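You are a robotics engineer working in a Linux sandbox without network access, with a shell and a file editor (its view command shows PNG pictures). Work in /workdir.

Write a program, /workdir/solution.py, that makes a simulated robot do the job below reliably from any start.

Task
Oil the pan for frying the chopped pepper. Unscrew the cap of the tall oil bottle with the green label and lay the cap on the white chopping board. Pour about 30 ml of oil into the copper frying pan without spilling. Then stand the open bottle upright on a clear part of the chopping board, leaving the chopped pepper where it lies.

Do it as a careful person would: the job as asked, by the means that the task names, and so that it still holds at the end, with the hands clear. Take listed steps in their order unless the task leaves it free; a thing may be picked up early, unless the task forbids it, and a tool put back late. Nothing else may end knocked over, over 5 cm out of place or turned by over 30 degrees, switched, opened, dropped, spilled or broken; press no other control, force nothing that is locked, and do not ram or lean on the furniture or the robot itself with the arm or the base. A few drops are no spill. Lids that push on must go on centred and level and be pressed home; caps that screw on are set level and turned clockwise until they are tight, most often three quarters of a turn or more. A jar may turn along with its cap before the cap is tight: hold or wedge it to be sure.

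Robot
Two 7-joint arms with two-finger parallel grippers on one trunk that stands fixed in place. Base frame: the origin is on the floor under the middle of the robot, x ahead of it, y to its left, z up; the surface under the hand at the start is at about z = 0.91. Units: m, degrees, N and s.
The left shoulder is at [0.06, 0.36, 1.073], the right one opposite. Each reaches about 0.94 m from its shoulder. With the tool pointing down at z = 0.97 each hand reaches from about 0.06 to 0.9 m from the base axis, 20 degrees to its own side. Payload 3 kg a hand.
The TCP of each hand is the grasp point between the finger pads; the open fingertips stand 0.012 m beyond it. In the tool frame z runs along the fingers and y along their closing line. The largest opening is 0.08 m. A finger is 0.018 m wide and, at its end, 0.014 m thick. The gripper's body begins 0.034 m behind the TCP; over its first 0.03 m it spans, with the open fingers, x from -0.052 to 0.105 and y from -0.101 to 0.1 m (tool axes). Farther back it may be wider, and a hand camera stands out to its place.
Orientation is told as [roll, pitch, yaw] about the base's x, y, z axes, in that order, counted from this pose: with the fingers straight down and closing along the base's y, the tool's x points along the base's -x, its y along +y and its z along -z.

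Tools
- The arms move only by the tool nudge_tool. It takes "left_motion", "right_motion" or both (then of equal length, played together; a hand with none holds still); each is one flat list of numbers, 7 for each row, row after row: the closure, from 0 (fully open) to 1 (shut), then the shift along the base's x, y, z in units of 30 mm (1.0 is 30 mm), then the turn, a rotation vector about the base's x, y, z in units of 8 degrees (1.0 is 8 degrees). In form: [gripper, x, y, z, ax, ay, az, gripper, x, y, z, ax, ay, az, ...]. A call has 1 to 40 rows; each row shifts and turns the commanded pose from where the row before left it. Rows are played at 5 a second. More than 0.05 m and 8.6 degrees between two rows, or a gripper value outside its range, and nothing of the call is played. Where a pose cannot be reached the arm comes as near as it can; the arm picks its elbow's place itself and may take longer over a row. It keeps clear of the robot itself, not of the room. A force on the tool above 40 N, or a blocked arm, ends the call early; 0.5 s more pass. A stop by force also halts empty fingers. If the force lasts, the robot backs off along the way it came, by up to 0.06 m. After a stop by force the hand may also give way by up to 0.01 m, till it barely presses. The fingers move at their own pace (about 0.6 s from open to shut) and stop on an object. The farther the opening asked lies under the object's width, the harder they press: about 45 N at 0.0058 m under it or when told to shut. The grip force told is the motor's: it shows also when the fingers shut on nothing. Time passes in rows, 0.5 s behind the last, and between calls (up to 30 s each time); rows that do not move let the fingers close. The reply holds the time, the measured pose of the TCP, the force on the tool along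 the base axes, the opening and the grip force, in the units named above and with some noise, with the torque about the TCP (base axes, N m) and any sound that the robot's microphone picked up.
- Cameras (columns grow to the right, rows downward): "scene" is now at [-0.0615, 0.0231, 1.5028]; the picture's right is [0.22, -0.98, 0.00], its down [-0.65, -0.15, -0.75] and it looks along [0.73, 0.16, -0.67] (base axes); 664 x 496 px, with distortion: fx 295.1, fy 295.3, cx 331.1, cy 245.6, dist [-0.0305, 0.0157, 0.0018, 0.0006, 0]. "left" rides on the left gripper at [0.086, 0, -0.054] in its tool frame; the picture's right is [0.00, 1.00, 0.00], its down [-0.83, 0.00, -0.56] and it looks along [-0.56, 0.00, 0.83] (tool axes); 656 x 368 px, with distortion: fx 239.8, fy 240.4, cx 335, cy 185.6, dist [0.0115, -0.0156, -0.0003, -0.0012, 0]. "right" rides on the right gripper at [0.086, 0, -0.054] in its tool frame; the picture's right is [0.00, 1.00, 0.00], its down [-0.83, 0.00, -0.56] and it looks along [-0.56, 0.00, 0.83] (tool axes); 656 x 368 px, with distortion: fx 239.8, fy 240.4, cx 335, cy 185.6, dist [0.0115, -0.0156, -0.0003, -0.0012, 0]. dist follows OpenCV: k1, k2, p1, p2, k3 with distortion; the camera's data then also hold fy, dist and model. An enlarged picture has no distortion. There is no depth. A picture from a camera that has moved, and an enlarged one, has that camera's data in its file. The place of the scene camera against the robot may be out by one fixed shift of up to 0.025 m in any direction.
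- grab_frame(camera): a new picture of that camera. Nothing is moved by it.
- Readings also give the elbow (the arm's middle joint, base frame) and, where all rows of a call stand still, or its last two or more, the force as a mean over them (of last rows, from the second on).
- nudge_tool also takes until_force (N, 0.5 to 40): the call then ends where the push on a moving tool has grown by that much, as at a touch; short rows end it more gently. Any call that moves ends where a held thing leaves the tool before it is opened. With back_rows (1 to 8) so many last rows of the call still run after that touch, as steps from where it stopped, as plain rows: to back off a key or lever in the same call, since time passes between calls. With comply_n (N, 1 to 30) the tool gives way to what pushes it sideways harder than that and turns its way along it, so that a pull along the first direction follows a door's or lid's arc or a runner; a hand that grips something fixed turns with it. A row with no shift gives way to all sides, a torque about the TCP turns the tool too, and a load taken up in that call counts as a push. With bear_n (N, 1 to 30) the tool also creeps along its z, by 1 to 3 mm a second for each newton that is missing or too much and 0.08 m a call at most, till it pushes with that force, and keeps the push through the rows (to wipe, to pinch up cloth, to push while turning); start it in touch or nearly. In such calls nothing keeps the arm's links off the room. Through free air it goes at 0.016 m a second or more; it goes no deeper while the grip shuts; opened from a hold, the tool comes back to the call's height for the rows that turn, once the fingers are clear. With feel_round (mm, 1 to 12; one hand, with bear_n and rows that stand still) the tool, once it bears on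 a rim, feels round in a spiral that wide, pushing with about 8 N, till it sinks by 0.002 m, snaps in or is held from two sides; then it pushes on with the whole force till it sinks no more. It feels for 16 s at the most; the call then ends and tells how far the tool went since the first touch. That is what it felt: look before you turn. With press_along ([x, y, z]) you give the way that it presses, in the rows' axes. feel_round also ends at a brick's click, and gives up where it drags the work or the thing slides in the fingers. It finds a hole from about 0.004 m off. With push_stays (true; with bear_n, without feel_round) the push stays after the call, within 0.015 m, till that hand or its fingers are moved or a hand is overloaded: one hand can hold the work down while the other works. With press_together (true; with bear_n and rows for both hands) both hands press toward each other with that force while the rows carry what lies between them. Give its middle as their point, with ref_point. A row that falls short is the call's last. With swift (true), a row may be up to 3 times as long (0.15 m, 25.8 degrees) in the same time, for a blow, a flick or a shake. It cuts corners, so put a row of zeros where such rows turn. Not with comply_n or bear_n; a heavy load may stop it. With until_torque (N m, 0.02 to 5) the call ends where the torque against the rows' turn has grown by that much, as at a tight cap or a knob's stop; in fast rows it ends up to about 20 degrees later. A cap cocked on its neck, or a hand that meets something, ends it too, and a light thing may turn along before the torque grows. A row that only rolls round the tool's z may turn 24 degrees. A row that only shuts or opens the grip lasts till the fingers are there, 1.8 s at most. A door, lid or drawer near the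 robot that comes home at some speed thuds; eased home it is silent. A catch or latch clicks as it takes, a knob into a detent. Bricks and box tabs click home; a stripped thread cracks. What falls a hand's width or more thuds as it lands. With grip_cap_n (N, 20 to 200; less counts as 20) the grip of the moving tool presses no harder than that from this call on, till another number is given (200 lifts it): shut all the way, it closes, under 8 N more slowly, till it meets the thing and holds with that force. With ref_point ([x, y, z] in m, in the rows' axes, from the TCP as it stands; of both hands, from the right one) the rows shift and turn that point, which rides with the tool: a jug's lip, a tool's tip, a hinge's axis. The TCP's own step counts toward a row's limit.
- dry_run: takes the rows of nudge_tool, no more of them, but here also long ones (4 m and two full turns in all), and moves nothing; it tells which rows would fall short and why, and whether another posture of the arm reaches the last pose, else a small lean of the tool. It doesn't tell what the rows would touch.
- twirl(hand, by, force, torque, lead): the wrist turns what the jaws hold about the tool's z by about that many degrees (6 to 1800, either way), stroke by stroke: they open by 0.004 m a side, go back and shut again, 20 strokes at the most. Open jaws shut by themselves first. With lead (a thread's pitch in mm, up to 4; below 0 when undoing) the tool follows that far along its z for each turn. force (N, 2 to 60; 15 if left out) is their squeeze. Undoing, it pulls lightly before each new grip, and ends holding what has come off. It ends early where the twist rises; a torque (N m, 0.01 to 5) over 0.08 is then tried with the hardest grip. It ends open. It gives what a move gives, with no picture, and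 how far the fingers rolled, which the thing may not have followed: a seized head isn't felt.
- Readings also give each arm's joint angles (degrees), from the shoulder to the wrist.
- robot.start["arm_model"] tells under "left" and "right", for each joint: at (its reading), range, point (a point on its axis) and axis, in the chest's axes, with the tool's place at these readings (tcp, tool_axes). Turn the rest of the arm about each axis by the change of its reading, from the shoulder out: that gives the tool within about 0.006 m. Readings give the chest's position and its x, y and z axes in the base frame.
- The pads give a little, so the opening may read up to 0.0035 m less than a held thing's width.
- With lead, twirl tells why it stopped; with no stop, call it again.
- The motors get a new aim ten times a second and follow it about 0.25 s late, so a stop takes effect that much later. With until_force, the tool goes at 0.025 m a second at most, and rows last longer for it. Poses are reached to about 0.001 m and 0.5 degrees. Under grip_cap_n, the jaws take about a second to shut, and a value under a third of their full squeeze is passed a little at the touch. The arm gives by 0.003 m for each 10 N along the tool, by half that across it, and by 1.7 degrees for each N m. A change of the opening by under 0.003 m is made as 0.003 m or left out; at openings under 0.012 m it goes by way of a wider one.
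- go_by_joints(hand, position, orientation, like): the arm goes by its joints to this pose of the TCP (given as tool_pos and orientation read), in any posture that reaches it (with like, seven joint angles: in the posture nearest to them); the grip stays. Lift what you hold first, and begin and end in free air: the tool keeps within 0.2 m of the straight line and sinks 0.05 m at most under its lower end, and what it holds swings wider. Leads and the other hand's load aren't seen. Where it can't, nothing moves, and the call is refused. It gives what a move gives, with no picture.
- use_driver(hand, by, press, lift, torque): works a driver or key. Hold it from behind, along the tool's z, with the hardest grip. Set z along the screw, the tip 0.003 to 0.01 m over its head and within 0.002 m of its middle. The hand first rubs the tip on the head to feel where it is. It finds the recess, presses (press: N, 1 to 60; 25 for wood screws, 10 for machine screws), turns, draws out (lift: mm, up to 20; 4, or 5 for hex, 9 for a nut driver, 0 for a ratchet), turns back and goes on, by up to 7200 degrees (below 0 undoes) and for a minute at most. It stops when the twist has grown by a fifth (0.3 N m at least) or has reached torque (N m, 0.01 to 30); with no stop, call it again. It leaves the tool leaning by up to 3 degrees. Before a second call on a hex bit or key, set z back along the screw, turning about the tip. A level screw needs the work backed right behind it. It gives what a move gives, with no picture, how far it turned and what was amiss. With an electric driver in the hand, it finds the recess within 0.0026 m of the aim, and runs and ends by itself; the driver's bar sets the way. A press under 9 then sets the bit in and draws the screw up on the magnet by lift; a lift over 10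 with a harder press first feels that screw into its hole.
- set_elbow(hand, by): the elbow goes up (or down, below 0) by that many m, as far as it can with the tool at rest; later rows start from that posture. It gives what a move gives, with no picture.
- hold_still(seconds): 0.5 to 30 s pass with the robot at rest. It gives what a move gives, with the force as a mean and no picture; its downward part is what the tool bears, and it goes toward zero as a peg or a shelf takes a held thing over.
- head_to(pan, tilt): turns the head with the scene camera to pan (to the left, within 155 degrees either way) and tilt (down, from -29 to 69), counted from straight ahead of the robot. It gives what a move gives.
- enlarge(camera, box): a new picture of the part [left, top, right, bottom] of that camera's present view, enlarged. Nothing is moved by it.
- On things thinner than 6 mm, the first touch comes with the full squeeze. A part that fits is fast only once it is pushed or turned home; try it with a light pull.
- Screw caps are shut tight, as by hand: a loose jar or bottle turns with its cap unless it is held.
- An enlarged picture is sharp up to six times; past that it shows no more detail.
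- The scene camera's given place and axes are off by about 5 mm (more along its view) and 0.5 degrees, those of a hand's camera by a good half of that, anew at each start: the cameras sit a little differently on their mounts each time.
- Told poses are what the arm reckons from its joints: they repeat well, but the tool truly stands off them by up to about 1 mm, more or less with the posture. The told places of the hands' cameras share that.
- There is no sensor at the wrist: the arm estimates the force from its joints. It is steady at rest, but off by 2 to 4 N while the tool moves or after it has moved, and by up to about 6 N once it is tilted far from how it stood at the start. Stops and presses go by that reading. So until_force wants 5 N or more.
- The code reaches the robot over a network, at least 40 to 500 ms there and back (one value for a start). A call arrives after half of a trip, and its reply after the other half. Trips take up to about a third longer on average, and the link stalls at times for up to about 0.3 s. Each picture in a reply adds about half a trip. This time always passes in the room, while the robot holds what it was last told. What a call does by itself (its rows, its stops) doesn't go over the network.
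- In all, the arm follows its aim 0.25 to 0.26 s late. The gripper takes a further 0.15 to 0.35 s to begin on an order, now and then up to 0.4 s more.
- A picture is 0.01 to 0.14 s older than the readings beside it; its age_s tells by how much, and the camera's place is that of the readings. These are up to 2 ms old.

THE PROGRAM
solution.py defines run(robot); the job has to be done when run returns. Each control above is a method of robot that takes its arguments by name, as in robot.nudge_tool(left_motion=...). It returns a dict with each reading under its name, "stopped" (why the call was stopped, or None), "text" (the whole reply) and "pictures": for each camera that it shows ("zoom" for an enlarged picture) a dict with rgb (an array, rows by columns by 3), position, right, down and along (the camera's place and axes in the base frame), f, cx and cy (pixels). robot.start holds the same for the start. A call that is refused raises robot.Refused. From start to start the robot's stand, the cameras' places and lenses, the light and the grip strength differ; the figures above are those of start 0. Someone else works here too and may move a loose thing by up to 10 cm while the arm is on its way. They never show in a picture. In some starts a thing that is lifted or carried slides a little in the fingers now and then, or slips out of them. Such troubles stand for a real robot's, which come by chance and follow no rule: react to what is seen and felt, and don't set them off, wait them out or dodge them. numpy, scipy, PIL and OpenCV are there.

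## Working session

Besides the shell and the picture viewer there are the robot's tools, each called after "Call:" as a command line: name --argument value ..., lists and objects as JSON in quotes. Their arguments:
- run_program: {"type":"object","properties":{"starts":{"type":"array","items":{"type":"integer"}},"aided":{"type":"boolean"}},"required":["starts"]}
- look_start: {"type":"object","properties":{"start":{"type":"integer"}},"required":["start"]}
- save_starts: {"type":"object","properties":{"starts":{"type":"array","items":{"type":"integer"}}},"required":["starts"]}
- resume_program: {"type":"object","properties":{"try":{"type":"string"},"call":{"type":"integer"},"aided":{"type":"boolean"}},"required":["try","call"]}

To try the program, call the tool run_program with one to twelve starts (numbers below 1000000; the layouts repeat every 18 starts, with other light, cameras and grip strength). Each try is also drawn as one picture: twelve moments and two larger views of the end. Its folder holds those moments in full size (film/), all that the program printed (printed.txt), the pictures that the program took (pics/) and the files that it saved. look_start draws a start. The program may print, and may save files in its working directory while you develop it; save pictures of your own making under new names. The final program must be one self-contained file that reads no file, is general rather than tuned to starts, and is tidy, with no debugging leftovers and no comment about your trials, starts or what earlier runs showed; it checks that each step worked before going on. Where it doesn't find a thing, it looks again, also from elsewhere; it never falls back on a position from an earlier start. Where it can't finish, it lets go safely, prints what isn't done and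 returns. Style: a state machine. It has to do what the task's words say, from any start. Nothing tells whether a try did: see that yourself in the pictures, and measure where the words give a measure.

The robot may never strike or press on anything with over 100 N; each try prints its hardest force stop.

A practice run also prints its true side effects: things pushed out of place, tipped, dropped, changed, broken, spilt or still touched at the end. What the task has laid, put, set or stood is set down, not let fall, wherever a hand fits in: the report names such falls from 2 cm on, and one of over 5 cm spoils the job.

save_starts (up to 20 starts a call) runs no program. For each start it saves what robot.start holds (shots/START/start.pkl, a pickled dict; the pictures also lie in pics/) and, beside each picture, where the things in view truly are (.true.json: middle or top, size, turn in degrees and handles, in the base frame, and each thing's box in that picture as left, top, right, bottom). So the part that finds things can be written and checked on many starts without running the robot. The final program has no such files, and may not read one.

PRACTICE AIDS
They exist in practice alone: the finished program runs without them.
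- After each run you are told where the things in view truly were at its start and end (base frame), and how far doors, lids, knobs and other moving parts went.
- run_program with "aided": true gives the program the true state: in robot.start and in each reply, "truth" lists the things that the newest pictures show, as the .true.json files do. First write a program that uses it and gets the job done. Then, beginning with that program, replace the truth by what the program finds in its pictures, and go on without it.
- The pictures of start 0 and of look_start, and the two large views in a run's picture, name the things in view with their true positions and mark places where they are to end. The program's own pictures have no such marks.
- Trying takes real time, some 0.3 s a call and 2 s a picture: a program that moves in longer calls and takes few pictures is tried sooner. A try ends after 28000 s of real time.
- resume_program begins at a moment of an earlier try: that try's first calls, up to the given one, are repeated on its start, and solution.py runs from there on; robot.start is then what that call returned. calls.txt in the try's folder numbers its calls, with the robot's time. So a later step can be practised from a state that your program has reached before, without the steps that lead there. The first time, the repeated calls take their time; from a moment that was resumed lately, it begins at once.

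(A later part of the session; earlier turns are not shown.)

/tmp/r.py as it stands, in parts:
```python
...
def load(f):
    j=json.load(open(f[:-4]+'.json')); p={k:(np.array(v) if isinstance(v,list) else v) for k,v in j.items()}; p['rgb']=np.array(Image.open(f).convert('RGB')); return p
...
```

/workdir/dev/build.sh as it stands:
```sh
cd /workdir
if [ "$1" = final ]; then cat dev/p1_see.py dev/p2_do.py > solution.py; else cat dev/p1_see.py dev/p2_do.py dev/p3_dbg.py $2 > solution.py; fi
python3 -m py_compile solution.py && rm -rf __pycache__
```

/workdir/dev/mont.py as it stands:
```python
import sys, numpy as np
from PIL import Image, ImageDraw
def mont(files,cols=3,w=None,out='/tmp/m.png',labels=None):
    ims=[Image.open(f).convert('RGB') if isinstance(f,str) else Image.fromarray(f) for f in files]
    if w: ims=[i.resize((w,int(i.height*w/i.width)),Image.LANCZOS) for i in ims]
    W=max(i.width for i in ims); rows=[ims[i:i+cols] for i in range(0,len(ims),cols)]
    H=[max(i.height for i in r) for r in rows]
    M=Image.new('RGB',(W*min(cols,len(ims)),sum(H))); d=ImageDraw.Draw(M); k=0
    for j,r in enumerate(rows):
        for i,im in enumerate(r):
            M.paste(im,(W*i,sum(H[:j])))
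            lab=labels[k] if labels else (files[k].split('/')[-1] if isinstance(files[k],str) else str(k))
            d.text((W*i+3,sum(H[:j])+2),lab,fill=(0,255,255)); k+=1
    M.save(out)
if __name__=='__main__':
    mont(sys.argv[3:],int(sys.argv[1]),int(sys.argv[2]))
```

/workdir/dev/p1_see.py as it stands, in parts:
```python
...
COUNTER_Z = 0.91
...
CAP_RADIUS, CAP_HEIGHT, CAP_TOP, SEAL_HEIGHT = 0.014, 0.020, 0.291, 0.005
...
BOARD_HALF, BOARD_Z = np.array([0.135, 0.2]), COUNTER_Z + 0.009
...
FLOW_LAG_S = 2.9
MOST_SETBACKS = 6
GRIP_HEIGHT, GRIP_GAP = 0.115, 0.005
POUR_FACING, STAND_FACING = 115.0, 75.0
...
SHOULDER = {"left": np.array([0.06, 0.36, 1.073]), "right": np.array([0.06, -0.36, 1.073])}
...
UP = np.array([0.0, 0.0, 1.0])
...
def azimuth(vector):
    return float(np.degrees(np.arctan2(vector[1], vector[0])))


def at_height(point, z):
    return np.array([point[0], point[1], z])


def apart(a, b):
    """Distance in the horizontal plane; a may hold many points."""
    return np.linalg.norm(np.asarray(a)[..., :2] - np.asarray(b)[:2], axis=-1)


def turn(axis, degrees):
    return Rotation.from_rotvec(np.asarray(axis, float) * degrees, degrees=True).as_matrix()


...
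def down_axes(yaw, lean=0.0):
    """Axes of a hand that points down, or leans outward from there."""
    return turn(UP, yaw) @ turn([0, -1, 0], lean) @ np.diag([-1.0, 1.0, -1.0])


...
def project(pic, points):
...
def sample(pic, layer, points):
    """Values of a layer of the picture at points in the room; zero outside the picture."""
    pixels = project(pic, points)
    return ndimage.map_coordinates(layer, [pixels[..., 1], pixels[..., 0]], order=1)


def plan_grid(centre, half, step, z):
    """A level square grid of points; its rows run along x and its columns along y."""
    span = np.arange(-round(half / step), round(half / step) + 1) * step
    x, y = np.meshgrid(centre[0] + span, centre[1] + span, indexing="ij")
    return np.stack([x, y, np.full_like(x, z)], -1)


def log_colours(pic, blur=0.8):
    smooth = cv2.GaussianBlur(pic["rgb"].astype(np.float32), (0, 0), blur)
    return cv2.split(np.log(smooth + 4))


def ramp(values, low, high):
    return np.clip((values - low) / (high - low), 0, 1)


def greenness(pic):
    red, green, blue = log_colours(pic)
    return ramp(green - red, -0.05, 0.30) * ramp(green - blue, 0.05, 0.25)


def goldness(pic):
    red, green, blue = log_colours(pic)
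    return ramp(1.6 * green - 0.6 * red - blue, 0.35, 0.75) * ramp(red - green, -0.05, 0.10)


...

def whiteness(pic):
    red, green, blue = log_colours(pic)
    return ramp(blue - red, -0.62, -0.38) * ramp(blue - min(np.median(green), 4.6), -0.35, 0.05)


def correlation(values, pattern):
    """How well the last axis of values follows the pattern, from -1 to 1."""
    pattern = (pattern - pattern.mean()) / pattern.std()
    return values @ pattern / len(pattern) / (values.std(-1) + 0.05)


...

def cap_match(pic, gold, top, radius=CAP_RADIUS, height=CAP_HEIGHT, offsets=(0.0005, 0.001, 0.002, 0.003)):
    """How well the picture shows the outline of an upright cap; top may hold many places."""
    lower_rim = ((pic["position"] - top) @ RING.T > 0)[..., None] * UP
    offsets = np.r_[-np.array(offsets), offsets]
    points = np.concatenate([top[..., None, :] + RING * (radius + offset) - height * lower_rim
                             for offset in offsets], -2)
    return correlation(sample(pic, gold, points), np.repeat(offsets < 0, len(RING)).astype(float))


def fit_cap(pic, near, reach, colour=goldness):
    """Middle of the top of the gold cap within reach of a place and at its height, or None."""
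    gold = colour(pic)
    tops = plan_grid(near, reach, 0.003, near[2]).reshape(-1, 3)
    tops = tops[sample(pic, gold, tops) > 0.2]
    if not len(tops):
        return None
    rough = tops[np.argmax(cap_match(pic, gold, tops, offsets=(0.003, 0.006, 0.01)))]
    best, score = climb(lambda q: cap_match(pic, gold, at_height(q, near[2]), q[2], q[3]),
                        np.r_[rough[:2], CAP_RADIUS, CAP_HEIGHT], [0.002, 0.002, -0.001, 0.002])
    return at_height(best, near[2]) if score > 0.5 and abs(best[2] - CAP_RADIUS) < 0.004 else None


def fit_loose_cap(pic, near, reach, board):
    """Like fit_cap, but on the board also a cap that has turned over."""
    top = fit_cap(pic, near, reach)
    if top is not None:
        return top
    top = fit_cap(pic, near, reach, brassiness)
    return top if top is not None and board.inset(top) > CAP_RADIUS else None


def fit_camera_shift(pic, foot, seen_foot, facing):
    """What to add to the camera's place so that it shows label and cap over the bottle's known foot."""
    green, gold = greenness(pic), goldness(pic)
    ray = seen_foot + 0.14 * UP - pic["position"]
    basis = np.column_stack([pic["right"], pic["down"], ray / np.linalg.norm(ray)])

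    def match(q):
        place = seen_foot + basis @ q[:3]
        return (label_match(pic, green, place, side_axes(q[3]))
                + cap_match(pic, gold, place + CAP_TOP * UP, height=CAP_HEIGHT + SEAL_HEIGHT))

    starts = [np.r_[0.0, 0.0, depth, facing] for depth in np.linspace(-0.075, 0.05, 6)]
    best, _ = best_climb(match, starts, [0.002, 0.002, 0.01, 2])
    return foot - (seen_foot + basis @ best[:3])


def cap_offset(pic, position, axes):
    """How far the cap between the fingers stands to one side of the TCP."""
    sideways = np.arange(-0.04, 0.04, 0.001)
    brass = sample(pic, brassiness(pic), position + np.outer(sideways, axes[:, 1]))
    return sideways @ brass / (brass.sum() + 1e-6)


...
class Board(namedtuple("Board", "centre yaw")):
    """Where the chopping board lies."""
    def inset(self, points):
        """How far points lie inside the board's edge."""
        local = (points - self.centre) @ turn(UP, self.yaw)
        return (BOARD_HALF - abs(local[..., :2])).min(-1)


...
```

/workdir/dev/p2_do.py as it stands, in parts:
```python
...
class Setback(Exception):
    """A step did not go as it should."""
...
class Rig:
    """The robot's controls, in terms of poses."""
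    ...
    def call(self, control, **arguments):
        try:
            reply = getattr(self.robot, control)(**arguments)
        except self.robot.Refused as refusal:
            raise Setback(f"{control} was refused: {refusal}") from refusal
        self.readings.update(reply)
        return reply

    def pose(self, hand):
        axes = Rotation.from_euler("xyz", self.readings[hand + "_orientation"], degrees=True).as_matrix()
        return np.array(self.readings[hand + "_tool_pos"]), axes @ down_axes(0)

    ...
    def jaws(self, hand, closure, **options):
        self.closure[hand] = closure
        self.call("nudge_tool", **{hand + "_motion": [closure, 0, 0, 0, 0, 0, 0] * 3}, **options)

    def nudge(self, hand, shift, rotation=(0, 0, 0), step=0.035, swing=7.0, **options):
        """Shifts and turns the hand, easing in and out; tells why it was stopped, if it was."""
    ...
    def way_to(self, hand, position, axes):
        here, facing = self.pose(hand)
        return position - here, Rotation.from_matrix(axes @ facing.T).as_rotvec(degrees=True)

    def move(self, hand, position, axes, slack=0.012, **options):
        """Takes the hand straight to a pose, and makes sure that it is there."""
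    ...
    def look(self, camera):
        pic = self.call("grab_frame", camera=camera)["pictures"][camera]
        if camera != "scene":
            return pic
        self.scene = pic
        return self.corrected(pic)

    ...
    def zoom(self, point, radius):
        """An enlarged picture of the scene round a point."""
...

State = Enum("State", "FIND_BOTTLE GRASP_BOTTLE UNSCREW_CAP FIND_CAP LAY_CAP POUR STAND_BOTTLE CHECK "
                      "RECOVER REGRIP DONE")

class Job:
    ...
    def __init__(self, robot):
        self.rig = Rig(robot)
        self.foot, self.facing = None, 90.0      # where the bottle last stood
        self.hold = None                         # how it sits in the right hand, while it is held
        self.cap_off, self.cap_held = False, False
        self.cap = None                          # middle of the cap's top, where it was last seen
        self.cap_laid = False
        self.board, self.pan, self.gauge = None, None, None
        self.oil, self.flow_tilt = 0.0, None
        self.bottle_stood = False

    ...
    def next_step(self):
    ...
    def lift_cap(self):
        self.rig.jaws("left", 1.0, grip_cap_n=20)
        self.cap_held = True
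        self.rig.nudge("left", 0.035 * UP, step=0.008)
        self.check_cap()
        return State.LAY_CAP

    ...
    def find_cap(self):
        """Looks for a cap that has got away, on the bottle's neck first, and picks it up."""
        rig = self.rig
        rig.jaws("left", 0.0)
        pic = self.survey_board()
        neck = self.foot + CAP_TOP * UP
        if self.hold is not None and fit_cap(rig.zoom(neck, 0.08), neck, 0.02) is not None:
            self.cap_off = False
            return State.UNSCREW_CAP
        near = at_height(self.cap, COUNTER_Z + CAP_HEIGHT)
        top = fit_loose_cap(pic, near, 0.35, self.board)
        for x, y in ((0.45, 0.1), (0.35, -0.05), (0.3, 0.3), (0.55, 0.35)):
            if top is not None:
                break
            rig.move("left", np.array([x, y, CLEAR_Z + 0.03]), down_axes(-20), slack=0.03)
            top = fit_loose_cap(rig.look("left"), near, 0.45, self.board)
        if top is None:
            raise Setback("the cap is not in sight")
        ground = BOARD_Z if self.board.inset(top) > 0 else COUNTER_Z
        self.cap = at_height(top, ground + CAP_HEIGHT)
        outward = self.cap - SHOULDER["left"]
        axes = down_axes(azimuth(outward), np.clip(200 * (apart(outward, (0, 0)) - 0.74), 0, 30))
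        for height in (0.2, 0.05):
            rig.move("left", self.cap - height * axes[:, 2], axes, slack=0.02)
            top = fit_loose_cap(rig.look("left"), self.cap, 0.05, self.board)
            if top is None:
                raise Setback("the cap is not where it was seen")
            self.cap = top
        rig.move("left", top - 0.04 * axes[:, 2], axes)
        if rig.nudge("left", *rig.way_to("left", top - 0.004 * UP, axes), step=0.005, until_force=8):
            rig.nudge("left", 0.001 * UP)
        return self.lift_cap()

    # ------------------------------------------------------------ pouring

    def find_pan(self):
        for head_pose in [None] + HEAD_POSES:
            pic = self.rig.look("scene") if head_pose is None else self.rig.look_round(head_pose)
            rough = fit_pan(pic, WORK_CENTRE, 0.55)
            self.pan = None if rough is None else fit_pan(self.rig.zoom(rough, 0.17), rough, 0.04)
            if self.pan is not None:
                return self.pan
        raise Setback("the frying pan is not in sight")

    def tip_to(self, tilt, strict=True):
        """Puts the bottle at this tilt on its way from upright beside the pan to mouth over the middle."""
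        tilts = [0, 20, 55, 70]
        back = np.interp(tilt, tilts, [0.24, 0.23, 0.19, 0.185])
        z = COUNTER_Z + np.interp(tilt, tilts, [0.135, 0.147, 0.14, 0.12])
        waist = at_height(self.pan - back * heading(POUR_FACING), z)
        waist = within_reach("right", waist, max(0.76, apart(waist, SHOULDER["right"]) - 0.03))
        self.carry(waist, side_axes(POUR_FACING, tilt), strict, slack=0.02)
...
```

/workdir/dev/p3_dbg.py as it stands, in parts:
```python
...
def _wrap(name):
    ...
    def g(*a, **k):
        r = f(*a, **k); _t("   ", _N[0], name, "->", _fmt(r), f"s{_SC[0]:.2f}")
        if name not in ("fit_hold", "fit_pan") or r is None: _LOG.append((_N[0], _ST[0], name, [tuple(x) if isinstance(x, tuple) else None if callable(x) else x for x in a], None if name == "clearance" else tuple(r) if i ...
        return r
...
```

Call:
run_program --starts '[2000,2001,2002,2003,2004,2005,2006,2007,2008,2009,2010,2011]'

```text
start 2000: the program ran to its end; ended at 271 s after 236 calls; force stops 0; side effects: none; picture: runs/048_start2000/film.png
truly, at the start (base frame, m): olive oil bottle middle [0.575, -0.15, 1.054], turned -90.0 degrees; frying pan middle [0.555, 0.347, 0.953], turned -90.0 degrees; chopping board top [0.86, -0.07, 0.919], turned -88.0 degrees; lid middle [0.575, -0.15, 1.191], turned -90.0 degrees
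truly, at the end (base frame, m): olive oil bottle middle [0.79, -0.018, 1.063], turned -106.0 degrees; frying pan middle [0.555, 0.347, 0.953], turned -90.0 degrees; chopping board top [0.86, -0.07, 0.919], turned -88.0 degrees
truly, parts that move: top drawer unit drawer slides from 0 (shut) to 475 (open) mm: 0 at the start, 0 to 0 on the way, 0 at the end; second drawer unit drawer slides from 0 (shut) to 475 (open) mm: 0 at the start, 0 to 0 on the way, 0 at the end
Done: about 32 ml are in the pan; cap and bottle are on the board.

start 2001: the program ran to its end; ended at 318 s after 196 calls; force stops 0; side effects: none; picture: runs/048_start2001/film.png
truly, at the start (base frame, m): olive oil bottle middle [0.525, -0.15, 1.054], turned -90.0 degrees; frying pan middle [0.505, 0.347, 0.953], turned -90.0 degrees; chopping board top [0.81, -0.07, 0.919], turned -88.0 degrees; lid middle [0.525, -0.15, 1.191], turned -90.0 degrees
truly, at the end (base frame, m): olive oil bottle middle [0.493, -0.119, 1.054], turned -89.0 degrees; frying pan middle [0.505, 0.347, 0.953], turned -90.0 degrees; chopping board top [0.81, -0.07, 0.919], turned -88.0 degrees
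truly, parts that move: top drawer unit drawer slides from 0 (shut) to 475 (open) mm: 0 at the start, 0 to 0 on the way, 0 at the end; second drawer unit drawer slides from 0 (shut) to 475 (open) mm: 0 at the start, 0 to 0 on the way, 0 at the end
UNSCREW_CAP: the bottle is not seen well seated in the fingers.
LAY_CAP: the left hand was stopped: stopped in row 14 (left hand): the held thing left the tool; the commanded pose is now the measured one.
FIND_CAP: the cap is not in the left hand.
FIND_CAP: the cap is not in the left hand.
LAY_CAP: the left hand was stopped: stopped in row 8 (left hand): the held thing left the tool; the commanded pose is now the measured one.
FIND_CAP: the cap is not where it was seen.
FIND_CAP: the cap is not where it was seen.
FIND_CAP: the cap is not where it was seen.
FIND_CAP: the cap is not where it was seen.
FIND_CAP: the cap is not where it was seen.
Not done: laying the cap on the board; pouring 30 ml (about 0 ml are in the pan); standing the bottle on the board.

start 2002: the program ran to its end; ended at 305 s after 221 calls; force stops 0; side effects: none; picture: runs/048_start2002/film.png
truly, at the start (base frame, m): olive oil bottle middle [0.525, -0.1, 1.054], turned -90.0 degrees; frying pan middle [0.505, 0.397, 0.953], turned -90.0 degrees; chopping board top [0.81, -0.02, 0.919], turned -88.0 degrees; lid middle [0.525, -0.1, 1.191], turned -90.0 degrees
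truly, at the end (base frame, m): olive oil bottle middle [0.736, 0.032, 1.063], turned -105.0 degrees; frying pan middle [0.505, 0.397, 0.953], turned -90.0 degrees; chopping board top [0.81, -0.02, 0.919], turned -88.0 degrees; front left burner cap middle [0.5, -0.598, 0.935], turned -90.0 degrees
truly, parts that move: top drawer unit drawer slides from 0 (shut) to 475 (open) mm: 0 at the start, 0 to 0 on the way, 0 at the end
Done: about 32 ml are in the pan; cap and bottle are on the board.

start 2003: the program ran to its end; ended at 316 s after 259 calls; force stops 0; side effects: none; picture: runs/048_start2003/film.png
truly, at the start (base frame, m): olive oil bottle middle [0.575, -0.15, 1.054], turned -90.0 degrees; frying pan middle [0.555, 0.347, 0.953], turned -90.0 degrees; chopping board top [0.86, -0.07, 0.919], turned -88.0 degrees; lid middle [0.575, -0.15, 1.191], turned -90.0 degrees
truly, at the end (base frame, m): olive oil bottle middle [0.78, -0.015, 1.063], turned -105.0 degrees; frying pan middle [0.555, 0.347, 0.953], turned -90.0 degrees; chopping board top [0.86, -0.07, 0.919], turned -88.0 degrees
truly, parts that move: top drawer unit drawer slides from 0 (shut) to 475 (open) mm: 0 at the start, 0 to 0 on the way, 0 at the end
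STAND_BOTTLE: the bottle is not seen well seated in the fingers.
Done: about 35 ml are in the pan; cap and bottle are on the board.

start 2004: the program ran to its end; ended at 313 s after 314 calls; force stops 0; side effects: none; picture: runs/048_start2004/film.png
truly, at the start (base frame, m): olive oil bottle middle [0.525, -0.15, 1.054], turned -90.0 degrees; frying pan middle [0.505, 0.347, 0.953], turned -90.0 degrees; chopping board top [0.81, -0.07, 0.919], turned -88.0 degrees; lid middle [0.525, -0.15, 1.191], turned -90.0 degrees
truly, at the end (base frame, m): olive oil bottle middle [0.724, -0.012, 1.063], turned -105.0 degrees; frying pan middle [0.505, 0.347, 0.953], turned -90.0 degrees; chopping board top [0.81, -0.07, 0.919], turned -88.0 degrees
truly, parts that move: top drawer unit drawer slides from 0 (shut) to 475 (open) mm: 0 at the start, 0 to 0 on the way, 0 at the end
UNSCREW_CAP: the bottle is not seen well seated in the fingers.
Done: about 34 ml are in the pan; cap and bottle are on the board.

start 2005: the program ran to its end; ended at 325 s after 256 calls; force stops 0; side effects: none; picture: runs/048_start2005/film.png
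truly, at the start (base frame, m): olive oil bottle middle [0.525, -0.1, 1.054], turned -90.0 degrees; frying pan middle [0.505, 0.397, 0.953], turned -90.0 degrees; chopping board top [0.81, -0.02, 0.919], turned -88.0 degrees; lid middle [0.525, -0.1, 1.191], turned -90.0 degrees
truly, at the end (base frame, m): olive oil bottle middle [0.733, 0.032, 1.063], turned -105.0 degrees; frying pan middle [0.505, 0.397, 0.953], turned -90.0 degrees; chopping board top [0.81, -0.02, 0.919], turned -88.0 degrees; front left burner cap middle [0.5, -0.598, 0.935], turned -90.0 degrees
truly, parts that move: top drawer unit drawer slides from 0 (shut) to 475 (open) mm: 0 at the start, 0 to 0 on the way, 0 at the end
POUR: the bottle is not seen well seated in the fingers.
Done: about 31 ml are in the pan; cap and bottle are on the board.

start 2006: the program ran to its end; ended at 284 s after 252 calls; force stops 0; side effects: none; picture: runs/048_start2006/film.png
truly, at the start (base frame, m): olive oil bottle middle [0.575, -0.15, 1.054], turned -90.0 degrees; frying pan middle [0.555, 0.347, 0.953], turned -90.0 degrees; chopping board top [0.86, -0.07, 0.919], turned -88.0 degrees; lid middle [0.575, -0.15, 1.191], turned -90.0 degrees
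truly, at the end (base frame, m): olive oil bottle middle [0.781, -0.021, 1.063], turned -106.0 degrees; frying pan middle [0.555, 0.347, 0.953], turned -90.0 degrees; chopping board top [0.86, -0.07, 0.919], turned -88.0 degrees
truly, parts that move: top drawer unit drawer slides from 0 (shut) to 475 (open) mm: 0 at the start, 0 to 0 on the way, 0 at the end; second drawer unit drawer slides from 0 (shut) to 475 (open) mm: 0 at the start, 0 to 0 on the way, 0 at the end
Done: about 28 ml are in the pan; cap and bottle are on the board.

start 2007: the program ran to its end; ended at 274 s after 236 calls; force stops 0; side effects: none; picture: runs/048_start2007/film.png
truly, at the start (base frame, m): olive oil bottle middle [0.525, -0.15, 1.054], turned -90.0 degrees; frying pan middle [0.505, 0.347, 0.953], turned -90.0 degrees; chopping board top [0.81, -0.07, 0.919], turned -88.0 degrees; lid middle [0.525, -0.15, 1.191], turned -90.0 degrees
truly, at the end (base frame, m): olive oil bottle middle [0.731, -0.022, 1.063], turned -105.0 degrees; frying pan middle [0.505, 0.347, 0.953], turned -90.0 degrees; chopping board top [0.81, -0.07, 0.919], turned -88.0 degrees
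truly, parts that move: top drawer unit drawer slides from 0 (shut) to 475 (open) mm: 0 at the start, 0 to 0 on the way, 0 at the end; second drawer unit drawer slides from 0 (shut) to 475 (open) mm: 0 at the start, 0 to 0 on the way, 0 at the end
Done: about 29 ml are in the pan; cap and bottle are on the board.

start 2008: the program ran to its end; ended at 269 s after 253 calls; force stops 0; side effects: none; picture: runs/048_start2008/film.png
truly, at the start (base frame, m): olive oil bottle middle [0.525, -0.1, 1.054], turned -90.0 degrees; frying pan middle [0.505, 0.397, 0.953], turned -90.0 degrees; chopping board top [0.81, -0.02, 0.919], turned -88.0 degrees; lid middle [0.525, -0.1, 1.191], turned -90.0 degrees
truly, at the end (base frame, m): olive oil bottle middle [0.733, 0.038, 1.063], turned -106.0 degrees; frying pan middle [0.505, 0.397, 0.953], turned -90.0 degrees; chopping board top [0.81, -0.02, 0.919], turned -88.0 degrees; front left burner cap middle [0.5, -0.598, 0.935], turned -90.0 degrees
truly, parts that move: top drawer unit drawer slides from 0 (shut) to 475 (open) mm: 0 at the start, 0 to 0 on the way, 0 at the end
POUR: the bottle is not seen well seated in the fingers.
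Done: about 29 ml are in the pan; cap and bottle are on the board.

start 2009: the program ran to its end; ended at 316 s after 229 calls; force stops 0; side effects: none; picture: runs/048_start2009/film.png
truly, at the start (base frame, m): olive oil bottle middle [0.575, -0.15, 1.054], turned -90.0 degrees; frying pan middle [0.555, 0.347, 0.953], turned -90.0 degrees; chopping board top [0.86, -0.07, 0.919], turned -88.0 degrees; lid middle [0.575, -0.15, 1.191], turned -90.0 degrees
truly, at the end (base frame, m): olive oil bottle middle [0.782, -0.011, 1.063], turned -105.0 degrees; frying pan middle [0.555, 0.347, 0.953], turned -90.0 degrees; chopping board top [0.86, -0.07, 0.919], turned -88.0 degrees
truly, parts that move: top drawer unit drawer slides from 0 (shut) to 475 (open) mm: 0 at the start, 0 to 0 on the way, 0 at the end
Done: about 32 ml are in the pan; cap and bottle are on the board.

start 2010: the program ran to its end; ended at 374 s after 287 calls; force stops 0; side effects: none; picture: runs/048_start2010/film.png
truly, at the start (base frame, m): olive oil bottle middle [0.525, -0.15, 1.054], turned -90.0 degrees; frying pan middle [0.505, 0.347, 0.953], turned -90.0 degrees; chopping board top [0.81, -0.07, 0.919], turned -88.0 degrees; lid middle [0.525, -0.15, 1.191], turned -90.0 degrees
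truly, at the end (base frame, m): olive oil bottle middle [0.736, -0.023, 1.063], turned -106.0 degrees; frying pan middle [0.505, 0.347, 0.953], turned -90.0 degrees; chopping board top [0.81, -0.07, 0.919], turned -88.0 degrees
truly, parts that move: top drawer unit drawer slides from 0 (shut) to 475 (open) mm: 0 at the start, 0 to 0 on the way, 0 at the end; second drawer unit drawer slides from 0 (shut) to 475 (open) mm: 0 at the start, 0 to 0 on the way, 0 at the end
UNSCREW_CAP: the bottle is not seen well seated in the fingers.
STAND_BOTTLE: the bottle is not seen well seated in the fingers.
Done: about 31 ml are in the pan; cap and bottle are on the board.

start 2011: the program ran to its end; ended at 296 s after 217 calls; force stops 0; side effects: none; picture: runs/048_start2011/film.png
truly, at the start (base frame, m): olive oil bottle middle [0.525, -0.1, 1.054], turned -90.0 degrees; frying pan middle [0.505, 0.397, 0.953], turned -90.0 degrees; chopping board top [0.81, -0.02, 0.919], turned -88.0 degrees; lid middle [0.525, -0.1, 1.191], turned -90.0 degrees
truly, at the end (base frame, m): olive oil bottle middle [0.734, 0.034, 1.063], turned -106.0 degrees; frying pan middle [0.505, 0.397, 0.953], turned -90.0 degrees; chopping board top [0.81, -0.02, 0.919], turned -88.0 degrees; front left burner cap middle [0.5, -0.598, 0.935], turned -90.0 degrees
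truly, parts that move: top drawer unit drawer slides from 0 (shut) to 475 (open) mm: 0 at the start, 0 to 0 on the way, 0 at the end
Done: about 33 ml are in the pan; cap and bottle are on the board.
```

```bash
cd /workdir; cp solution.py dev/final_v2.py; cd runs/048_start2001; ls pics/*left.png | sed 's/pics.//; s/_left.png//' | tr '\n' ' '; echo; python3 - <<'EOF'
import glob,json
for f in sorted(glob.glob('pics/*left.json'))[:24]:
    j=json.load(open(f)); print(f[5:8],[round(x,3) for x in j['position']],end=' ; ')
EOF
```

```text
000 066 069 085 088 091 105 109 111 125 128 130 140 143 152 156 158 166 169 171 179 182 185 192 195 198 205 208 211 
000 [0.243, 0.071, 1.486] ; 066 [0.458, -0.046, 1.282] ; 069 [0.424, -0.173, 1.282] ; 085 [0.543, 0.113, 1.308] ; 088 [0.598, -0.034, 1.162] ; 091 [0.627, -0.051, 1.018] ; 105 [0.546, 0.113, 1.309] ; 109 [0.597, -0.035, 1.163] ; 111 [0.626, -0.051, 1.018] ; 125 [0.546, 0.111, 1.307] ; 128 [0.598, -0.034, 1.162] ; 130 [0.627, -0.05, 1.018] ; 140 [0.546, 0.112, 1.309] ; 143 [0.624, 0.119, 1.056] ; 152 [0.546, 0.111, 1.308] ; 156 [0.369, 0.129, 1.355] ; 158 [0.644, 0.118, 1.192] ; 166 [0.545, 0.111, 1.31] ; 169 [0.369, 0.129, 1.353] ; 171 [0.644, 0.117, 1.193] ; 179 [0.551, 0.107, 1.309] ; 182 [0.369, 0.129, 1.353] ; 185 [0.644, 0.118, 1.192] ; 192 [0.546, 0.112, 1.309] ; 
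```

```bash
cd /workdir; P=runs/048_start2001/pics; python3 dev/mont.py 3 430 $P/085_left.png $P/088_left.png $P/091_left.png $P/105_left.png $P/111_left.png $P/130_left.png $P/140_left.png $P/143_left.png $P/152_left.png $P/156_left.png $P/158_left.png $P/171_left.png
```

```text
(no output)
```

View /tmp/m.png

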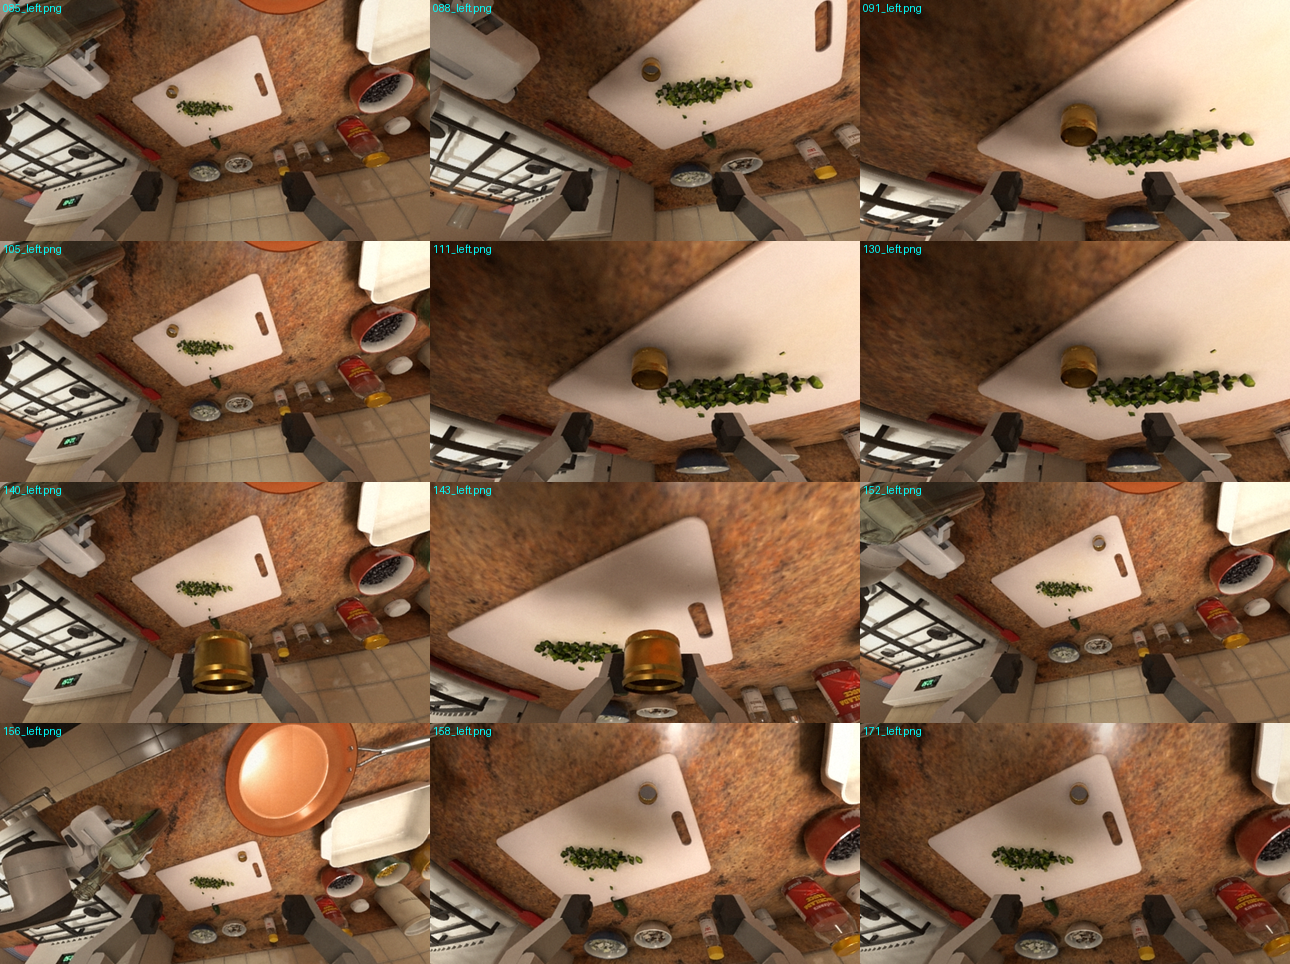

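```bash
cd /workdir; sed -n '70,128p' runs/048_start2001/calls.txt | sed 's/nudge_tool/n/; s/grab_frame/g/; s/ s / /' | tr '\n' ';'; echo; cat > /tmp/c.py <<'EOF'
import sys,json,glob,pickle; sys.path.insert(0,'/workdir/dev')
from PIL import Image
exec(open('/workdir/dev/p1_see.py').read())
def load(f):
    j=json.load(open(f[:-4]+'.json')); p={k:(np.array(v) if isinstance(v,list) else v) for k,v in j.items()}; p['rgb']=np.array(Image.open(f).convert('RGB')); return p
S=[]; _c=climb
def climb(*a):
    r=_c(*a); S.append(r); return r
def shade(pic):
    red, green, blue = log_colours(pic)
    darker = cv2.morphologyEx(blue, cv2.MORPH_BLACKHAT, np.ones((81, 81), np.uint8))
    return ramp(darker, 0.3, 0.8) * ramp(red - green, -0.05, 0.1)
if __name__=='__main__':
    for n in (85,88,91,105,109,111,128,130,140,152,156,158,166,171):
        p=load(f'/workdir/runs/048_start2001/pics/{n:03d}_left.png'); o=f'{n} '
        near=np.array([0.72,-0.13,0.939]) if n<135 else np.array([0.72,0.08,0.939])
        for col in (goldness,brassiness,shade):
            S.clear(); t=fit_cap(p,near,0.12,col)
            o+=' | '+(f"{'ok ' if t is not None else '-- '}{S[-1][0].round(3)} {S[-1][1]:.2f}" if S else 'none')
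        print(o)
EOF
python3 /tmp/c.py
```

```text
70 115.8 enlarge;71 117.7 n;72 117.8 g;73 119.0 n;74 119.0 g;75 119.4 enlarge;76 122.1 n;77 122.1 g;78 124.4 n;79 124.4 g;80 125.3 n;81 127.2 n;82 127.9 n;83 133.9 n;84 136.1 n;85 137.7 hold_still;86 137.7 enlarge;87 140.0 n;88 142.4 n;89 144.8 n;90 146.7 n;91 146.8 g;92 147.2 enlarge;93 151.0 n;94 151.1 g;95 153.3 n;96 153.4 g;97 154.2 n;98 156.7 n;99 157.4 n;100 163.4 n;101 165.6 n;102 167.2 hold_still;103 167.2 enlarge;104 169.3 n;105 171.7 n;106 174.1 n;107 176.1 n;108 176.1 g;109 176.5 enlarge;110 179.2 n;111 179.2 g;112 181.5 n;113 181.5 g;114 182.4 n;115 185.4 n;116 189.9 n;117 192.1 n;118 194.5 n;119 197.1 n;120 199.0 n;121 199.1 g;122 201.6 n;123 203.6 n;124 203.7 g;125 206.7 n;126 208.3 hold_still;127 208.3 enlarge;128 210.2 n;
85  | ok [ 0.714 -0.115  0.01   0.022] 0.64 | ok [ 0.713 -0.114  0.014  0.024] 0.80 | ok [ 0.713 -0.115  0.015  0.024] 0.82
88  | ok [ 0.715 -0.116  0.012  0.019] 0.67 | ok [ 0.715 -0.115  0.015  0.026] 0.83 | ok [ 0.714 -0.115  0.016  0.024] 0.83
91  | ok [ 0.717 -0.118  0.014  0.017] 0.73 | ok [ 0.717 -0.118  0.015  0.027] 0.79 | ok [ 0.716 -0.117  0.017  0.025] 0.75
105  | -- [ 0.714 -0.116  0.01   0.024] 0.65 | ok [ 0.713 -0.115  0.013  0.024] 0.81 | ok [ 0.713 -0.115  0.014  0.026] 0.82
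109  | ok [ 0.713 -0.115  0.013  0.016] 0.66 | ok [ 0.713 -0.115  0.015  0.025] 0.82 | ok [ 0.713 -0.115  0.016  0.024] 0.83
111  | ok [ 0.717 -0.118  0.015  0.016] 0.70 | ok [ 0.717 -0.118  0.016  0.025] 0.81 | ok [ 0.716 -0.118  0.017  0.025] 0.72
128  | ok [ 0.715 -0.116  0.012  0.02 ] 0.68 | ok [ 0.715 -0.115  0.014  0.027] 0.83 | ok [ 0.715 -0.115  0.016  0.025] 0.84
130  | ok [ 0.718 -0.118  0.014  0.017] 0.71 | ok [ 0.717 -0.118  0.016  0.025] 0.81 | ok [ 0.716 -0.118  0.017  0.025] 0.75
140  | -- [ 0.816 -0.031  0.012  0.019] 0.33 | -- [0.713 0.168 0.01  0.031] 0.44 | -- [0.774 0.119 0.01  0.018] 0.61
152  | -- [ 0.831 -0.046  0.002  0.062] 0.73 | -- [ 0.763  0.118  0.007 -0.001] 0.62 | ok [0.713 0.086 0.015 0.023] 0.80
156  | -- [ 0.81  -0.042  0.013  0.024] 0.40 | ok [0.715 0.086 0.013 0.024] 0.78 | ok [0.714 0.086 0.014 0.024] 0.80
158  | -- [ 0.821 -0.027  0.002  0.037] 0.74 | -- [0.782 0.118 0.009 0.032] 0.53 | ok [0.713 0.085 0.015 0.008] 0.82
166  | -- [ 0.817 -0.034  0.013  0.017] 0.35 | ok [0.716 0.083 0.014 0.023] 0.75 | ok [0.715 0.083 0.015 0.022] 0.80
171  | -- [ 0.816 -0.016  0.009  0.019] 0.41 | -- [0.786 0.118 0.009 0.041] 0.61 | -- [0.654 0.113 0.016 0.003] 0.45
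```

```bash
cd /workdir; cat > /tmp/c2.py <<'EOF'
exec(open('/tmp/c.py').read().split("if __name__")[0])
def mk(lo,hi):
    def shade(pic):
        red, green, blue = log_colours(pic)
        darker = cv2.morphologyEx(blue, cv2.MORPH_BLACKHAT, np.ones((81, 81), np.uint8))
        return ramp(darker, lo, hi) * ramp(red - green, -0.05, 0.1)
    return shade
def fit(pic,near,reach,colour,board):
    gold = colour(pic)
    tops = plan_grid(near, reach, 0.003, near[2]).reshape(-1, 3)
    tops = tops[(sample(pic, gold, tops) > 0.2)&(board.inset(tops)>0.01)]
    if not len(tops): return None
    rough = tops[np.argmax(cap_match(pic, gold, tops, offsets=(0.003, 0.006, 0.01)))]
    best, score = climb(lambda q: cap_match(pic, gold, at_height(q, near[2]), q[2], q[3]), np.r_[rough[:2], CAP_RADIUS, CAP_HEIGHT], [0.002, 0.002, -0.001, 0.002])
    return best,score
cases=[]
B=Board(np.array([0.81,-0.05,0.919]),2)
for n in (85,88,91,105,109,111,128,130,140,152,156,158,166,169,171,185):
    cases.append((f'2001:{n}',load(f'/workdir/runs/048_start2001/pics/{n:03d}_left.png'),B,None if n==140 else np.array([0.715,-0.116]) if n<135 else np.array([0.714,0.085])))
for d in sorted(glob.glob('/workdir/runs/04[134]_*')):
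    L=pickle.load(open(d+'/log.pkl','rb')); b=None; first=True
    for k,st,name,a,r in L:
        if name=='fit_board' and r is not None and a[0]['rgb'].shape[0]==368:
            b=Board(*r)
            if first and st=='lay_cap': cases.append((d[-7:]+f':{k}',a[0],b,None)); first=False
        if name=='fit_cap' and st=='find_cap' and r is not None and b is not None and a[0]['rgb'].shape[0]==368 and b.inset(r)>0.015:
            cases.append((d[-7:]+f':{k}',a[0],b,r[:2]))
print(len(cases),sum(c[3] is None for c in cases))
for nm,col in (('brass',brassiness),('s.3-.8',mk(.3,.8)),('s.15-.6',mk(.15,.6)),('s.2-1.0',mk(.2,1.0))):
    T=[];F=[];miss=[]
    for name,p,b,t in cases:
        r=fit(p,at_height(b.centre,0.939),0.3,col,b)
        if t is None:
            if r is not None: F.append((r[0][2],r[1]))
        elif r is not None and np.linalg.norm(r[0][:2]-t)<0.012: T.append((r[0][2],r[1]))
        else: miss.append(name)
    T=np.array(T);F=np.array(F)
    print(nm,'hit',len(T),'r',np.percentile(T[:,0],[0,5,50,95,100]).round(4),'s',np.percentile(T[:,1],[0,5,50]).round(2),'miss',miss)
    print('    false r',np.percentile(F[:,0],[0,50,90,100]).round(4),'s',np.percentile(F[:,1],[50,90,100]).round(2),'pass',((F[:,0]>.0115)&(F[:,1]>.6)).sum(),((F[:,0]>.010)&(F[:,1]>.5)).sum())
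EOF
python3 /tmp/c2.py
```

```text
94 25
brass hit 65 r [0.0123 0.013  0.0146 0.016  0.0191] s [0.67 0.76 0.86] miss ['2001:152', '2001:158', '2001:171', '2001:185']
    false r [0.0018 0.0117 0.0136 0.0165] s [0.33 0.59 0.65] pass 0 0
s.3-.8 hit 69 r [0.0142 0.0144 0.0151 0.0163 0.0166] s [0.47 0.73 0.82] miss []
    false r [0.009  0.0095 0.0097 0.0098] s [0.6  0.61 0.61] pass 0 0
s.15-.6 hit 67 r [0.0148 0.0152 0.0158 0.0168 0.0196] s [0.58 0.69 0.8 ] miss ['_start5:81', '_start5:84']
    false r [0.0098 0.0102 0.0105 0.0105] s [0.6  0.6  0.61] pass 0 22
s.2-1.0 hit 69 r [0.0139 0.0142 0.015  0.0161 0.0164] s [0.49 0.74 0.79] miss []
    false r [0.0085 0.0092 0.0096 0.0096] s [0.58 0.59 0.6 ] pass 0 0
```

```bash
cd /workdir; python3 - <<'EOF'
p='dev/p1_see.py'; s=open(p).read()
def rep(a,b,n=1):
    global s
    assert s.count(a)==n,(s.count(a),a)
    s=s.replace(a,b)
rep('''def whiteness(pic):''','''def darkness(pic):
    """What is darker than the white round it, and not green."""
    red, green, blue = log_colours(pic)
    darker = cv2.morphologyEx(blue, cv2.MORPH_BLACKHAT, np.ones((81, 81), np.uint8))
    return ramp(darker, 0.3, 0.8) * ramp(red - green, -0.05, 0.10)


def whiteness(pic):''')
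i=s.index('def fit_cap(pic'); j=s.index('def fit_camera_shift(')
s=s[:i]+'''def fit_outline(pic, layer, tops, least_radius):
    """Middle of the top of a cap that stands out in a layer of the picture, near one of these places, or None."""
    tops = tops[sample(pic, layer, tops) > 0.2]
    if not len(tops):
        return None
    rough = tops[np.argmax(cap_match(pic, layer, tops, offsets=(0.003, 0.006, 0.01)))]
    best, score = climb(lambda q: cap_match(pic, layer, at_height(q, rough[2]), q[2], q[3]),
                        np.r_[rough[:2], CAP_RADIUS, CAP_HEIGHT], [0.002, 0.002, -0.001, 0.002])
    return at_height(best, rough[2]) if score > 0.5 and least_radius < best[2] < CAP_RADIUS + 0.004 else None


def fit_cap(pic, near, reach, board=None):
    """The cap within reach of a place and at its height, or None. On a board it may lie any way up."""
    tops = plan_grid(near, reach, 0.003, near[2]).reshape(-1, 3)
    top = None if board is None else fit_outline(pic, darkness(pic), tops[board.inset(tops) > 0.01], 0.012)
    return fit_outline(pic, goldness(pic), tops, 0.010) if top is None else top


'''+s[j:]
rep('''def cap_match(pic, gold, top,''','''def cap_match(pic, layer, top,''')
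rep('''    return correlation(sample(pic, gold, points), np.repeat''','''    return correlation(sample(pic, layer, points), np.repeat''')
rep('''def cap_offset(pic, position, axes):''','''def clear_of_pepper(pic, cap, axes):
    """These axes of a hand, rolled so that its fingers come down beside the cap on the least green."""
    green = greenness(pic)
    tips = np.concatenate([plan_grid((0, side), 0.012, 0.002, 0).reshape(-1, 3) for side in (-0.028, 0.028)])

    def hindrance(roll):
        places = (tips @ (axes @ turn(UP, roll)).T) * [1, 1, 0] + cap - 0.015 * UP
        return sample(pic, green, places).mean() + 0.0002 * abs(roll)

    return axes @ turn(UP, min(range(-50, 51, 10), key=hindrance))


def cap_offset(pic, position, axes):''')
rep('''MOST_SETBACKS = 6
''','''MOST_SETBACKS, MOST_CAP_PICKS = 6, 5
''')
open(p,'w').write(s)

p='dev/p2_do.py'; s=open(p).read()
s=s.replace('fit_loose_cap','fit_cap')
rep('''State = Enum("State", "FIND_BOTTLE GRASP_BOTTLE UNSCREW_CAP FIND_CAP LAY_CAP POUR STAND_BOTTLE CHECK "
                      "RECOVER REGRIP DONE")''','''State = Enum("State", "FIND_BOTTLE GRASP_BOTTLE UNSCREW_CAP LAY_CAP POUR STAND_BOTTLE CHECK DONE "
                      "RECOVER REGRIP FIND_CAP PICK_CAP")''')
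rep('''        self.cap_laid = False
''','''        self.cap_laid, self.cap_picks = False, 0
''')
rep('''on the bottle's neck first, and picks it up."""''','''on the bottle's neck first."""''')
i=s.index('''        ground = BOARD_Z if self.board.inset(top) > 0'''); j=s.index('''        rig.move("left", top - 0.04 * axes[:, 2], axes)''')
s=s[:i]+'''        ground = BOARD_Z if self.board.inset(top) > 0 else COUNTER_Z
        self.cap = at_height(top, ground + CAP_HEIGHT)
        if self.cap_picks < MOST_CAP_PICKS or self.board.inset(top) < 0.02:
            return State.PICK_CAP
        print("The cap is left where it fell on the board.")
        self.cap_laid = True
        return self.next_step()

    def pick_cap(self):
        """Picks the loose cap up again, with the fingers only half open and turned clear of the pepper."""
        rig = self.rig
        self.cap_picks += 1
        outward = self.cap - SHOULDER["left"]
        axes = down_axes(azimuth(outward), np.clip(200 * (apart(outward, (0, 0)) - 0.74), 0, 30))
        axes = clear_of_pepper(self.close_in_on_cap(0.2, axes), self.cap, axes)
        self.close_in_on_cap(0.05, axes)
        rig.jaws("left", 0.375)
        rig.move("left", self.cap - 0.04 * axes[:, 2], axes)
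        if rig.nudge("left", *rig.way_to("left", self.cap - 0.004 * UP, axes), step=0.005, until_force=8):
            rig.nudge("left", 0.001 * UP)
        return self.lift_cap()

    def close_in_on_cap(self, distance, axes):
        """Sees the loose cap afresh from this far off, and gives that picture."""
        self.rig.move("left", self.cap - distance * axes[:, 2], axes, slack=0.02)
        pic = self.rig.look("left")
        top = fit_cap(pic, self.cap, 0.05, self.board)
        if top is None:
            raise Setback("the cap is not where it was seen")
        self.cap = top
        return pic

'''+s[s.index('    # ------------------------------------------------------------ pouring'):]
open(p,'w').write(s)
EOF
sed -i 's/tuple(x) if isinstance(x, tuple) else None if callable(x)/tuple(x) if isinstance(x, tuple) else None if callable(x)/' dev/p3_dbg.py
sh dev/build.sh dev; cat > /tmp/c3.py <<'EOF'
exec(open('/tmp/c.py').read().split("def shade")[0])
B=Board(np.array([0.81,-0.05,0.919]),2)
for n in (85,88,91,140,152,158,171,185):
    p=load(f'/workdir/runs/048_start2001/pics/{n:03d}_left.png'); t=fit_cap(p,np.array([0.68,0,0.939]),0.35,B); print(n,None if t is None else t.round(3),end=' | ')
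p=load('/workdir/runs/048_start2001/pics/088_left.png'); cap=np.array([0.715,-0.116,0.939]); o=cap-SHOULDER['left']; ax=down_axes(azimuth(o),14)
g=greenness(p); a2=clear_of_pepper(p,cap,ax); print('\nclosing azimuth',round(azimuth(ax[:,1])),'->',round(azimuth(a2[:,1])))
im=p['rgb'].copy(); im[g>0.3]=(0,255,0)
for a,c in ((ax,(255,0,0)),(a2,(0,0,255))):
    for sgn in (-1,1):
        cv2.circle(im,tuple(project(p,at_height(cap+sgn*0.03*a[:,1],0.924)).astype(int)),9,c,1)
Image.fromarray(im[40:220,250:520]).resize((675,450)).save('/tmp/m.png')
n=ok=0
for d in sorted(glob.glob('/workdir/runs/04[07]_*')):
    for k,st,name,a,r in pickle.load(open(d+'/log.pkl','rb')):
        if name=='fit_board' and r is not None and a[0]['rgb'].shape[0]==368: b=Board(*r)
        if name=='fit_cap' and st in('lay_cap','check') and r is not None:
            t=fit_cap(a[0],a[1],a[2],b); n+=1; ok+= t is not None and apart(t,r)<0.005
            if t is None or apart(t,r)>0.005: print(d[-8:],st,t,r)
print(ok,n)
EOF
python3 /tmp/c3.py
```

```text
85 [ 0.713 -0.115  0.939] | 88 [ 0.714 -0.115  0.939] | 91 [ 0.716 -0.117  0.939] | 140 None | 152 [0.713 0.086 0.939] | 158 [0.713 0.085 0.939] | 171 [0.713 0.085 0.939] | 185 [0.713 0.086 0.939] | 
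closing azimuth 54 -> 54
36 36
```

View /tmp/m.png

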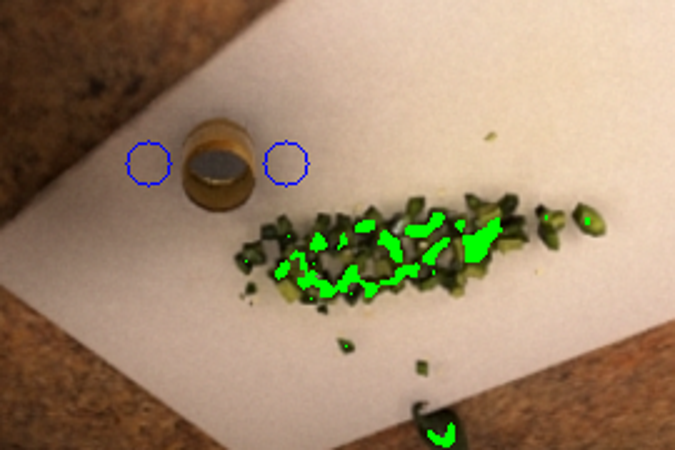

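```bash
cd /workdir; cat > dev/x_desc.py <<'EOF'

def run(robot):
    robot.start["pictures"] = dict(robot.start.get("pictures") or {}, scene=None)
    rig = Rig(robot); rig.closure["right"] = 1.0
    p, ax = rig.pose("left"); print(p, rig.readings["left_orientation"], rig.readings["left_contact_force"], rig.readings["left_joint angles"])
    aim = p + 0.04 * ax[:, 2] - 0.004 * UP
    for k in range(3):
        s = rig.nudge("left", *rig.way_to("left", aim, ax), step=0.005, until_force=8)
        print(s and s[:40], rig.pose("left")[0], aim, rig.readings["left_contact_force"], rig.readings["left_moment"], rig.readings["left_elbow"])
        rig.call("hold_still", seconds=1); print("   rest", rig.readings["left_contact_force"], "right", rig.readings["right_contact_force"])
        if k == 0: rig.look("left"); rig.look("scene"); rig.zoom(rig.pose("left")[0] + [-0.1, 0, 0.1], 0.25)
        if not s: break
EOF
sh dev/build.sh dev dev/x_desc.py
```

```text
(no output)
```

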